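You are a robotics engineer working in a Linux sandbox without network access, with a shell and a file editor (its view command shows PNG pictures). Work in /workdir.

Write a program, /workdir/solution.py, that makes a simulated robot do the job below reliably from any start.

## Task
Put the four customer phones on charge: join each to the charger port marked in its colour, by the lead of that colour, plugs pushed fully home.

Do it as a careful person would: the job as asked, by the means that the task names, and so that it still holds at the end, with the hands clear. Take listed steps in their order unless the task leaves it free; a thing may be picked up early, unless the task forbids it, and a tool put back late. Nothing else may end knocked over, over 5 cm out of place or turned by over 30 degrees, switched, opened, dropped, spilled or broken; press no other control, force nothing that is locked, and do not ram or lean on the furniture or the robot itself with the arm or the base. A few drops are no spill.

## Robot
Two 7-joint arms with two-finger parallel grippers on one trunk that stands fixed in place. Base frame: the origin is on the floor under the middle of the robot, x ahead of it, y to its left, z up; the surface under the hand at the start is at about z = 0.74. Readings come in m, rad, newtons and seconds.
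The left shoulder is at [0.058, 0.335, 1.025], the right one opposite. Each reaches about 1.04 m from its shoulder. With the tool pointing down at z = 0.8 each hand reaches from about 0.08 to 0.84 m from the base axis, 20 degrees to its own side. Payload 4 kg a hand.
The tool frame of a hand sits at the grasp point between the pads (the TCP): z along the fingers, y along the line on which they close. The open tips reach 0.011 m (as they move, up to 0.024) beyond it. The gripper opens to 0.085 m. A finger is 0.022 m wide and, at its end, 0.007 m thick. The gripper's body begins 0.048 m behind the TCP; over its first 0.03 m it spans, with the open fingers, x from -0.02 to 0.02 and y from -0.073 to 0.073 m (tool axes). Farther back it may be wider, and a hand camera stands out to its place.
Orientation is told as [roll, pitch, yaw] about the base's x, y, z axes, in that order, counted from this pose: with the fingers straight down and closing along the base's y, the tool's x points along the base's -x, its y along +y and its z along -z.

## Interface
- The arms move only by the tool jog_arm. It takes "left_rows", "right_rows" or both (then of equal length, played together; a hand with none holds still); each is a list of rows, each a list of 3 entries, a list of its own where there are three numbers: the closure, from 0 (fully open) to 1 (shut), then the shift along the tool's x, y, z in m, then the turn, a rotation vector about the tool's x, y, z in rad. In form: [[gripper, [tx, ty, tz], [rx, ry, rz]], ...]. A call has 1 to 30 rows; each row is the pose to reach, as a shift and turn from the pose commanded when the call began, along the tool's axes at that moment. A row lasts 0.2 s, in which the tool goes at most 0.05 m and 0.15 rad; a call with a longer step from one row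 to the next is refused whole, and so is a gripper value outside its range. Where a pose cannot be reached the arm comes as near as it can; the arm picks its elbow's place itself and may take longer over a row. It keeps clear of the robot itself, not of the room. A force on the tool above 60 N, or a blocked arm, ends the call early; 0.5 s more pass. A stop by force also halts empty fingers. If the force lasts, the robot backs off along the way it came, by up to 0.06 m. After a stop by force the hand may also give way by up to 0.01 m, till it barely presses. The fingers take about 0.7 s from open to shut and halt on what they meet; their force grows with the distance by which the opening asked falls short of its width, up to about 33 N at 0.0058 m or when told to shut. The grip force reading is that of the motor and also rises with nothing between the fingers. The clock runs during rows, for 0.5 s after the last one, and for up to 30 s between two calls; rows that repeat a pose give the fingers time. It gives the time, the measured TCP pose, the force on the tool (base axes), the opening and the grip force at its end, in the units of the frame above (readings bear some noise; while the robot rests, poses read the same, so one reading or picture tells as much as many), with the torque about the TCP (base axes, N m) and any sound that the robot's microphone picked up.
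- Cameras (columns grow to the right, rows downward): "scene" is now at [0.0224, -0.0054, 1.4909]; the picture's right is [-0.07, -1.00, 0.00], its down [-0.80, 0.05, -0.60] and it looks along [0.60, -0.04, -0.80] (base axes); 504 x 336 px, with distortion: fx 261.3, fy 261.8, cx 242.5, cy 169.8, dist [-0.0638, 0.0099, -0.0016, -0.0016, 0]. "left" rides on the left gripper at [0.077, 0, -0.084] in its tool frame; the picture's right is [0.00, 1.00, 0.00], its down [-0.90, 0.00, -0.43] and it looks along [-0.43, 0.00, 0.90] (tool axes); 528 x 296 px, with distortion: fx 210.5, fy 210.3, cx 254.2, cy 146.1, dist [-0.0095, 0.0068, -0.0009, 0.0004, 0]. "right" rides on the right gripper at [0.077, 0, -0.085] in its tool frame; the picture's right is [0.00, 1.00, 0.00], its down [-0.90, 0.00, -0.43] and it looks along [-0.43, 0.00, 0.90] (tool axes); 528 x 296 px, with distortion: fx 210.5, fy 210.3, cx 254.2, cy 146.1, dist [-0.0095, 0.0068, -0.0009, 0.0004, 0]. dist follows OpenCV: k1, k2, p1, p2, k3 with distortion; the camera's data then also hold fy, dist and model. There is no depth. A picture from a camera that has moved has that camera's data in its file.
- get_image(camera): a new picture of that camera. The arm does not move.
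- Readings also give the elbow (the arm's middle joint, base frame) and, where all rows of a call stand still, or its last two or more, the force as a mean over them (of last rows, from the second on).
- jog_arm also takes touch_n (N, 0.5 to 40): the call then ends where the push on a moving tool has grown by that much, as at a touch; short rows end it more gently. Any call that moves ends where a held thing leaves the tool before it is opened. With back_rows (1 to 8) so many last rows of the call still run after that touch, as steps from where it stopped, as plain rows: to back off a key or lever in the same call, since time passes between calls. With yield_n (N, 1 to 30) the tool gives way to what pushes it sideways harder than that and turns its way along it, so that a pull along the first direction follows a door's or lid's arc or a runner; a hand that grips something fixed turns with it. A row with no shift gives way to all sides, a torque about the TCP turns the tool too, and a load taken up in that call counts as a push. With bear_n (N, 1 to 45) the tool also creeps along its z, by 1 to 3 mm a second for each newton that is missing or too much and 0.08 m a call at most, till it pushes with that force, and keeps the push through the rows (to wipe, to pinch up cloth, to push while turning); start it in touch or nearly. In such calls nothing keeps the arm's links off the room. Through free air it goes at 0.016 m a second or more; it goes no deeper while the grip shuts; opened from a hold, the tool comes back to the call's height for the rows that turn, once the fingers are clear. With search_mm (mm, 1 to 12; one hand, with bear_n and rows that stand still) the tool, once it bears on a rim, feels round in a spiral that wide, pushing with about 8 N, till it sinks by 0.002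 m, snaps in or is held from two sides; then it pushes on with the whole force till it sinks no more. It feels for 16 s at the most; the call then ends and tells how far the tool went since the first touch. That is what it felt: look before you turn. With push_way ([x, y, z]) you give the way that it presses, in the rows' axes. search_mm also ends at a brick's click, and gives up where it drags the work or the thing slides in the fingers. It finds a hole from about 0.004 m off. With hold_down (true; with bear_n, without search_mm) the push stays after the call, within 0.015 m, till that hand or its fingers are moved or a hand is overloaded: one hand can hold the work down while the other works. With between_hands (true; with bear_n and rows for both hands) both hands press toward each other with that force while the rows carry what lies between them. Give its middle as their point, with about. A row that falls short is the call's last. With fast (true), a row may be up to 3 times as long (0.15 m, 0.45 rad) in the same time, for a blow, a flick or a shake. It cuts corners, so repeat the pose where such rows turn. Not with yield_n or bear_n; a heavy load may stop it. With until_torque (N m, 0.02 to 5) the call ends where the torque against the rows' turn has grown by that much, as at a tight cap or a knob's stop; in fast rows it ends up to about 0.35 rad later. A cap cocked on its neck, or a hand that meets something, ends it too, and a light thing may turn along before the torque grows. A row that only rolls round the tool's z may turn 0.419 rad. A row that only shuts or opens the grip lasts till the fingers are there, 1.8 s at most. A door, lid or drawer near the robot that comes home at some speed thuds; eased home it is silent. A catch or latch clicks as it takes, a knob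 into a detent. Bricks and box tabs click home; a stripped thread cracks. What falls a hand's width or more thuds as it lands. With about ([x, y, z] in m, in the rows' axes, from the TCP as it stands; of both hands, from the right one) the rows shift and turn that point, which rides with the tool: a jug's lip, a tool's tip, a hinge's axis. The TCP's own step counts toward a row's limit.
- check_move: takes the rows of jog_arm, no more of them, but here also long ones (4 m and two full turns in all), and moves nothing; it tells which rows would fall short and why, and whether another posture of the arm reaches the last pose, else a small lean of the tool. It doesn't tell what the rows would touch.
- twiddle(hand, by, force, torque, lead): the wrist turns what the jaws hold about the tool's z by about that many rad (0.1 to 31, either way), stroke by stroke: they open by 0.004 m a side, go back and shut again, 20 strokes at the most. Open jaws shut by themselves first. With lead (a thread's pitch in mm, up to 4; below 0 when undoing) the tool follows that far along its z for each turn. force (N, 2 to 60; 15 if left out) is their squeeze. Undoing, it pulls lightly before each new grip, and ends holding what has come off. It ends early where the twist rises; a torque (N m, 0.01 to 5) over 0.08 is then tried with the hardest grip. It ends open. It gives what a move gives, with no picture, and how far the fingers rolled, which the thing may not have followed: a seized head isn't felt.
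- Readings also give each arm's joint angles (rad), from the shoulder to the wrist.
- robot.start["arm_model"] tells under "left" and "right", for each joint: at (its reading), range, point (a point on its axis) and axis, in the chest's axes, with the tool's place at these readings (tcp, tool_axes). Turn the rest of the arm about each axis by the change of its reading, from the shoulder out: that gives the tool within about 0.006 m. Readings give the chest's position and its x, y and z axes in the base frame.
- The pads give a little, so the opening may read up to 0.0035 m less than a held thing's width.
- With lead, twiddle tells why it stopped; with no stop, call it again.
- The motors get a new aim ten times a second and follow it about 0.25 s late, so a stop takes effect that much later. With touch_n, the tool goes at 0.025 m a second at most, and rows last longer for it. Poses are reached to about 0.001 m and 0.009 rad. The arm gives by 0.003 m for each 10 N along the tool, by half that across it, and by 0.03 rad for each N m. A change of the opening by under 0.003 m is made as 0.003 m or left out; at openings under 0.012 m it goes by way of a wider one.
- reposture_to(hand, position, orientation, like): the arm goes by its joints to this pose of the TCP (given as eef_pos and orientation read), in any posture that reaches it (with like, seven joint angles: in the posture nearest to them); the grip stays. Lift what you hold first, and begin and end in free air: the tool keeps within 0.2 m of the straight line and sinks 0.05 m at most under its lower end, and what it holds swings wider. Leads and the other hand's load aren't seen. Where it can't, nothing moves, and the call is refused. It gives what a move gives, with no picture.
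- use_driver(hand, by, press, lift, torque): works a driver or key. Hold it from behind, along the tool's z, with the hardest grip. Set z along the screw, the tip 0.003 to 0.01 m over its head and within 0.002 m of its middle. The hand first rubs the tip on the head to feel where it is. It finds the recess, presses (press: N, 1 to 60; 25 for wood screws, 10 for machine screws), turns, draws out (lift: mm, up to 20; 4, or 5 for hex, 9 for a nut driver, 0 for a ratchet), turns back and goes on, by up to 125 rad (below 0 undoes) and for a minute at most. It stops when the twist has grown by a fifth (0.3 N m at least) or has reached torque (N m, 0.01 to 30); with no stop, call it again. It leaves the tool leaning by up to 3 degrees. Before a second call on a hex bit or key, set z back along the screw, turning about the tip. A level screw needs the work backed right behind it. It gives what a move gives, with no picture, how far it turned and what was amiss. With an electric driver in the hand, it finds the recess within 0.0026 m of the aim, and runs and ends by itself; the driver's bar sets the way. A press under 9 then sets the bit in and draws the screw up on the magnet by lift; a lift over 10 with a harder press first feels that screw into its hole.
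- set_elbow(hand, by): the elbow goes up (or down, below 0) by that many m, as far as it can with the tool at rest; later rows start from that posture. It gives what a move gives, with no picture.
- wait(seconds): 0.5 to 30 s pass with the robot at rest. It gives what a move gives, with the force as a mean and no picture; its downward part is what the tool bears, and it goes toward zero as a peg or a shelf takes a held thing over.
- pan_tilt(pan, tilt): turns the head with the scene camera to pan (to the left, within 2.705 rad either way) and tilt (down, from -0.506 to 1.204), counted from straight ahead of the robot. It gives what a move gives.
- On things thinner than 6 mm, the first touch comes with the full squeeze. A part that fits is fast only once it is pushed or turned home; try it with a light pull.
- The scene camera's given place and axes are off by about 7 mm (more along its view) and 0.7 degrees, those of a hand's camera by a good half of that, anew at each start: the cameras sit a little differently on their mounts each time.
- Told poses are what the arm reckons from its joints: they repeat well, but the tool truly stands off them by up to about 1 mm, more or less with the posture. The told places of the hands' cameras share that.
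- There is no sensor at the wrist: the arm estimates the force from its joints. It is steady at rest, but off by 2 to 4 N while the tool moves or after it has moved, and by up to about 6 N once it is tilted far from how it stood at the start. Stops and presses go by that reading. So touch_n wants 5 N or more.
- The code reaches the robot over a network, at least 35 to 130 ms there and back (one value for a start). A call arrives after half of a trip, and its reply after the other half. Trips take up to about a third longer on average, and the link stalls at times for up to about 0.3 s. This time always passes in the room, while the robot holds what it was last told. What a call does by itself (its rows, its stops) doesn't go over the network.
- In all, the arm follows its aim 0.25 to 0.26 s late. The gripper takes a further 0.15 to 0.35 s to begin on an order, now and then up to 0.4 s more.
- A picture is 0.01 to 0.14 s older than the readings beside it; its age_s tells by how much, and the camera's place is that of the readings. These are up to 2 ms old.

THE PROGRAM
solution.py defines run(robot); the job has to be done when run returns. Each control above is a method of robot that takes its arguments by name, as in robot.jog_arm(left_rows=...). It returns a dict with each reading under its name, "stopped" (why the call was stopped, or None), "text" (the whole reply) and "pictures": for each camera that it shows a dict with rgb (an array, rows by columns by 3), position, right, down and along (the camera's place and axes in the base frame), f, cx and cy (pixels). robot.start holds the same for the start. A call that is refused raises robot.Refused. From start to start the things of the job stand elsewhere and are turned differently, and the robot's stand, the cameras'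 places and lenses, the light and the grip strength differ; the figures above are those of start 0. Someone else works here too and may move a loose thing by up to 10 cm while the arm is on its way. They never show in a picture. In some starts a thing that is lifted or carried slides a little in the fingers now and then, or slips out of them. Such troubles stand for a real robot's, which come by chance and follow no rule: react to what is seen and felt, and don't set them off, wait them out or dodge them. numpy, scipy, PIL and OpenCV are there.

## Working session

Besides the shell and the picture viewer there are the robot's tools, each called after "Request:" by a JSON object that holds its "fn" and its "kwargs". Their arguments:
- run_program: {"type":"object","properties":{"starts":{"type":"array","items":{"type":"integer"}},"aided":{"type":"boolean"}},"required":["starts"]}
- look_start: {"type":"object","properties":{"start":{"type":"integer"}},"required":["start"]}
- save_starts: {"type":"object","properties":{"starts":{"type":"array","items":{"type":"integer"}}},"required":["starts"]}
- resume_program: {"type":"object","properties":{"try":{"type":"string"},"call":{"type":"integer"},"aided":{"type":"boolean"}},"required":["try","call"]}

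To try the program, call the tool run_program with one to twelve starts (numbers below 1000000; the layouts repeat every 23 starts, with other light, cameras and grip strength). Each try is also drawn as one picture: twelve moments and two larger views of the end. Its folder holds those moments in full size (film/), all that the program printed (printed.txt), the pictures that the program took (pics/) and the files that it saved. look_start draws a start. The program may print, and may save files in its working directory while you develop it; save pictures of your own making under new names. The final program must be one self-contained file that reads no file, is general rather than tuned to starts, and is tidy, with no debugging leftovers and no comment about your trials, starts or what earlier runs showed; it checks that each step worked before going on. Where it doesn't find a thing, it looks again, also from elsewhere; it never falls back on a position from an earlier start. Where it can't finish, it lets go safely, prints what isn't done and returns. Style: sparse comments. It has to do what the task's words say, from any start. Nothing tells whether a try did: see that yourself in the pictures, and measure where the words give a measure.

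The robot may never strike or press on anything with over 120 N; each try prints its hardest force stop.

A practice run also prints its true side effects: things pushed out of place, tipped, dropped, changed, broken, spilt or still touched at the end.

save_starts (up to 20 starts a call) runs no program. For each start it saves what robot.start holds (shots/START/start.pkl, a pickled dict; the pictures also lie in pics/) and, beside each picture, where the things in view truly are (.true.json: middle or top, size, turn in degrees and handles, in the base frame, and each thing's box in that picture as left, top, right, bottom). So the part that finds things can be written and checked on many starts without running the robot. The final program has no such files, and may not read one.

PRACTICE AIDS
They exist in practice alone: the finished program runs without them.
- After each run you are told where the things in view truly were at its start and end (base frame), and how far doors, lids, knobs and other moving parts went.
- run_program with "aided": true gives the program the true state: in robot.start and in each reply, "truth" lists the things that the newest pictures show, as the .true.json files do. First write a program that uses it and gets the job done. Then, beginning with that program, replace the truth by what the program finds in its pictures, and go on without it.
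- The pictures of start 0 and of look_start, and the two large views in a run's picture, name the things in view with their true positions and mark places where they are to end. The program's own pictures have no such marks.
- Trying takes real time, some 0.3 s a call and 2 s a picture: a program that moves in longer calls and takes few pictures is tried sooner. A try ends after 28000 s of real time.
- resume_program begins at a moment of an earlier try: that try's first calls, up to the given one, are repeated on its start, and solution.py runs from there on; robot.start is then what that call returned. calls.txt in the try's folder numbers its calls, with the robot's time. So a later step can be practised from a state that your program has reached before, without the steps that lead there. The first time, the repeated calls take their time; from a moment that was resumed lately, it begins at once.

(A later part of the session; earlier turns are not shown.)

View /workdir/v/a.png

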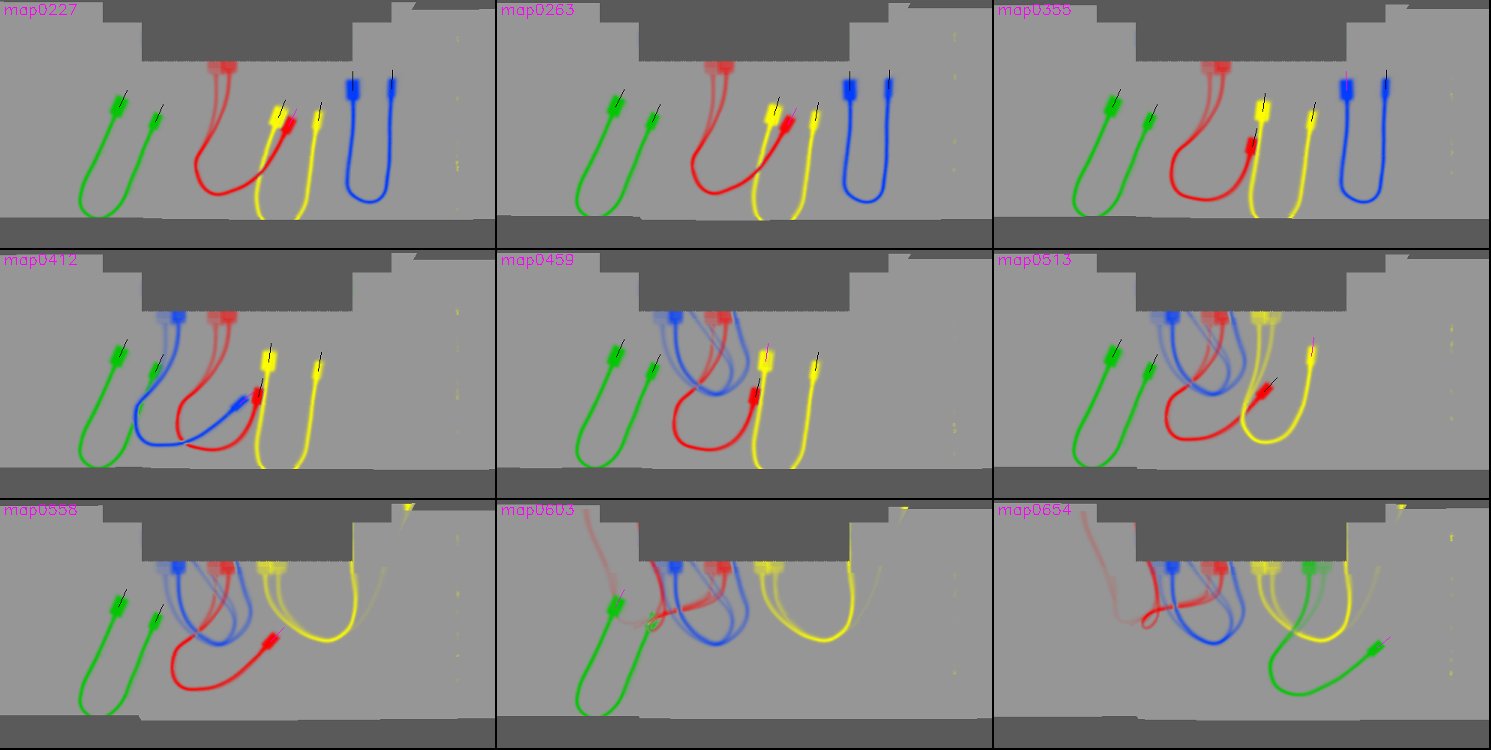

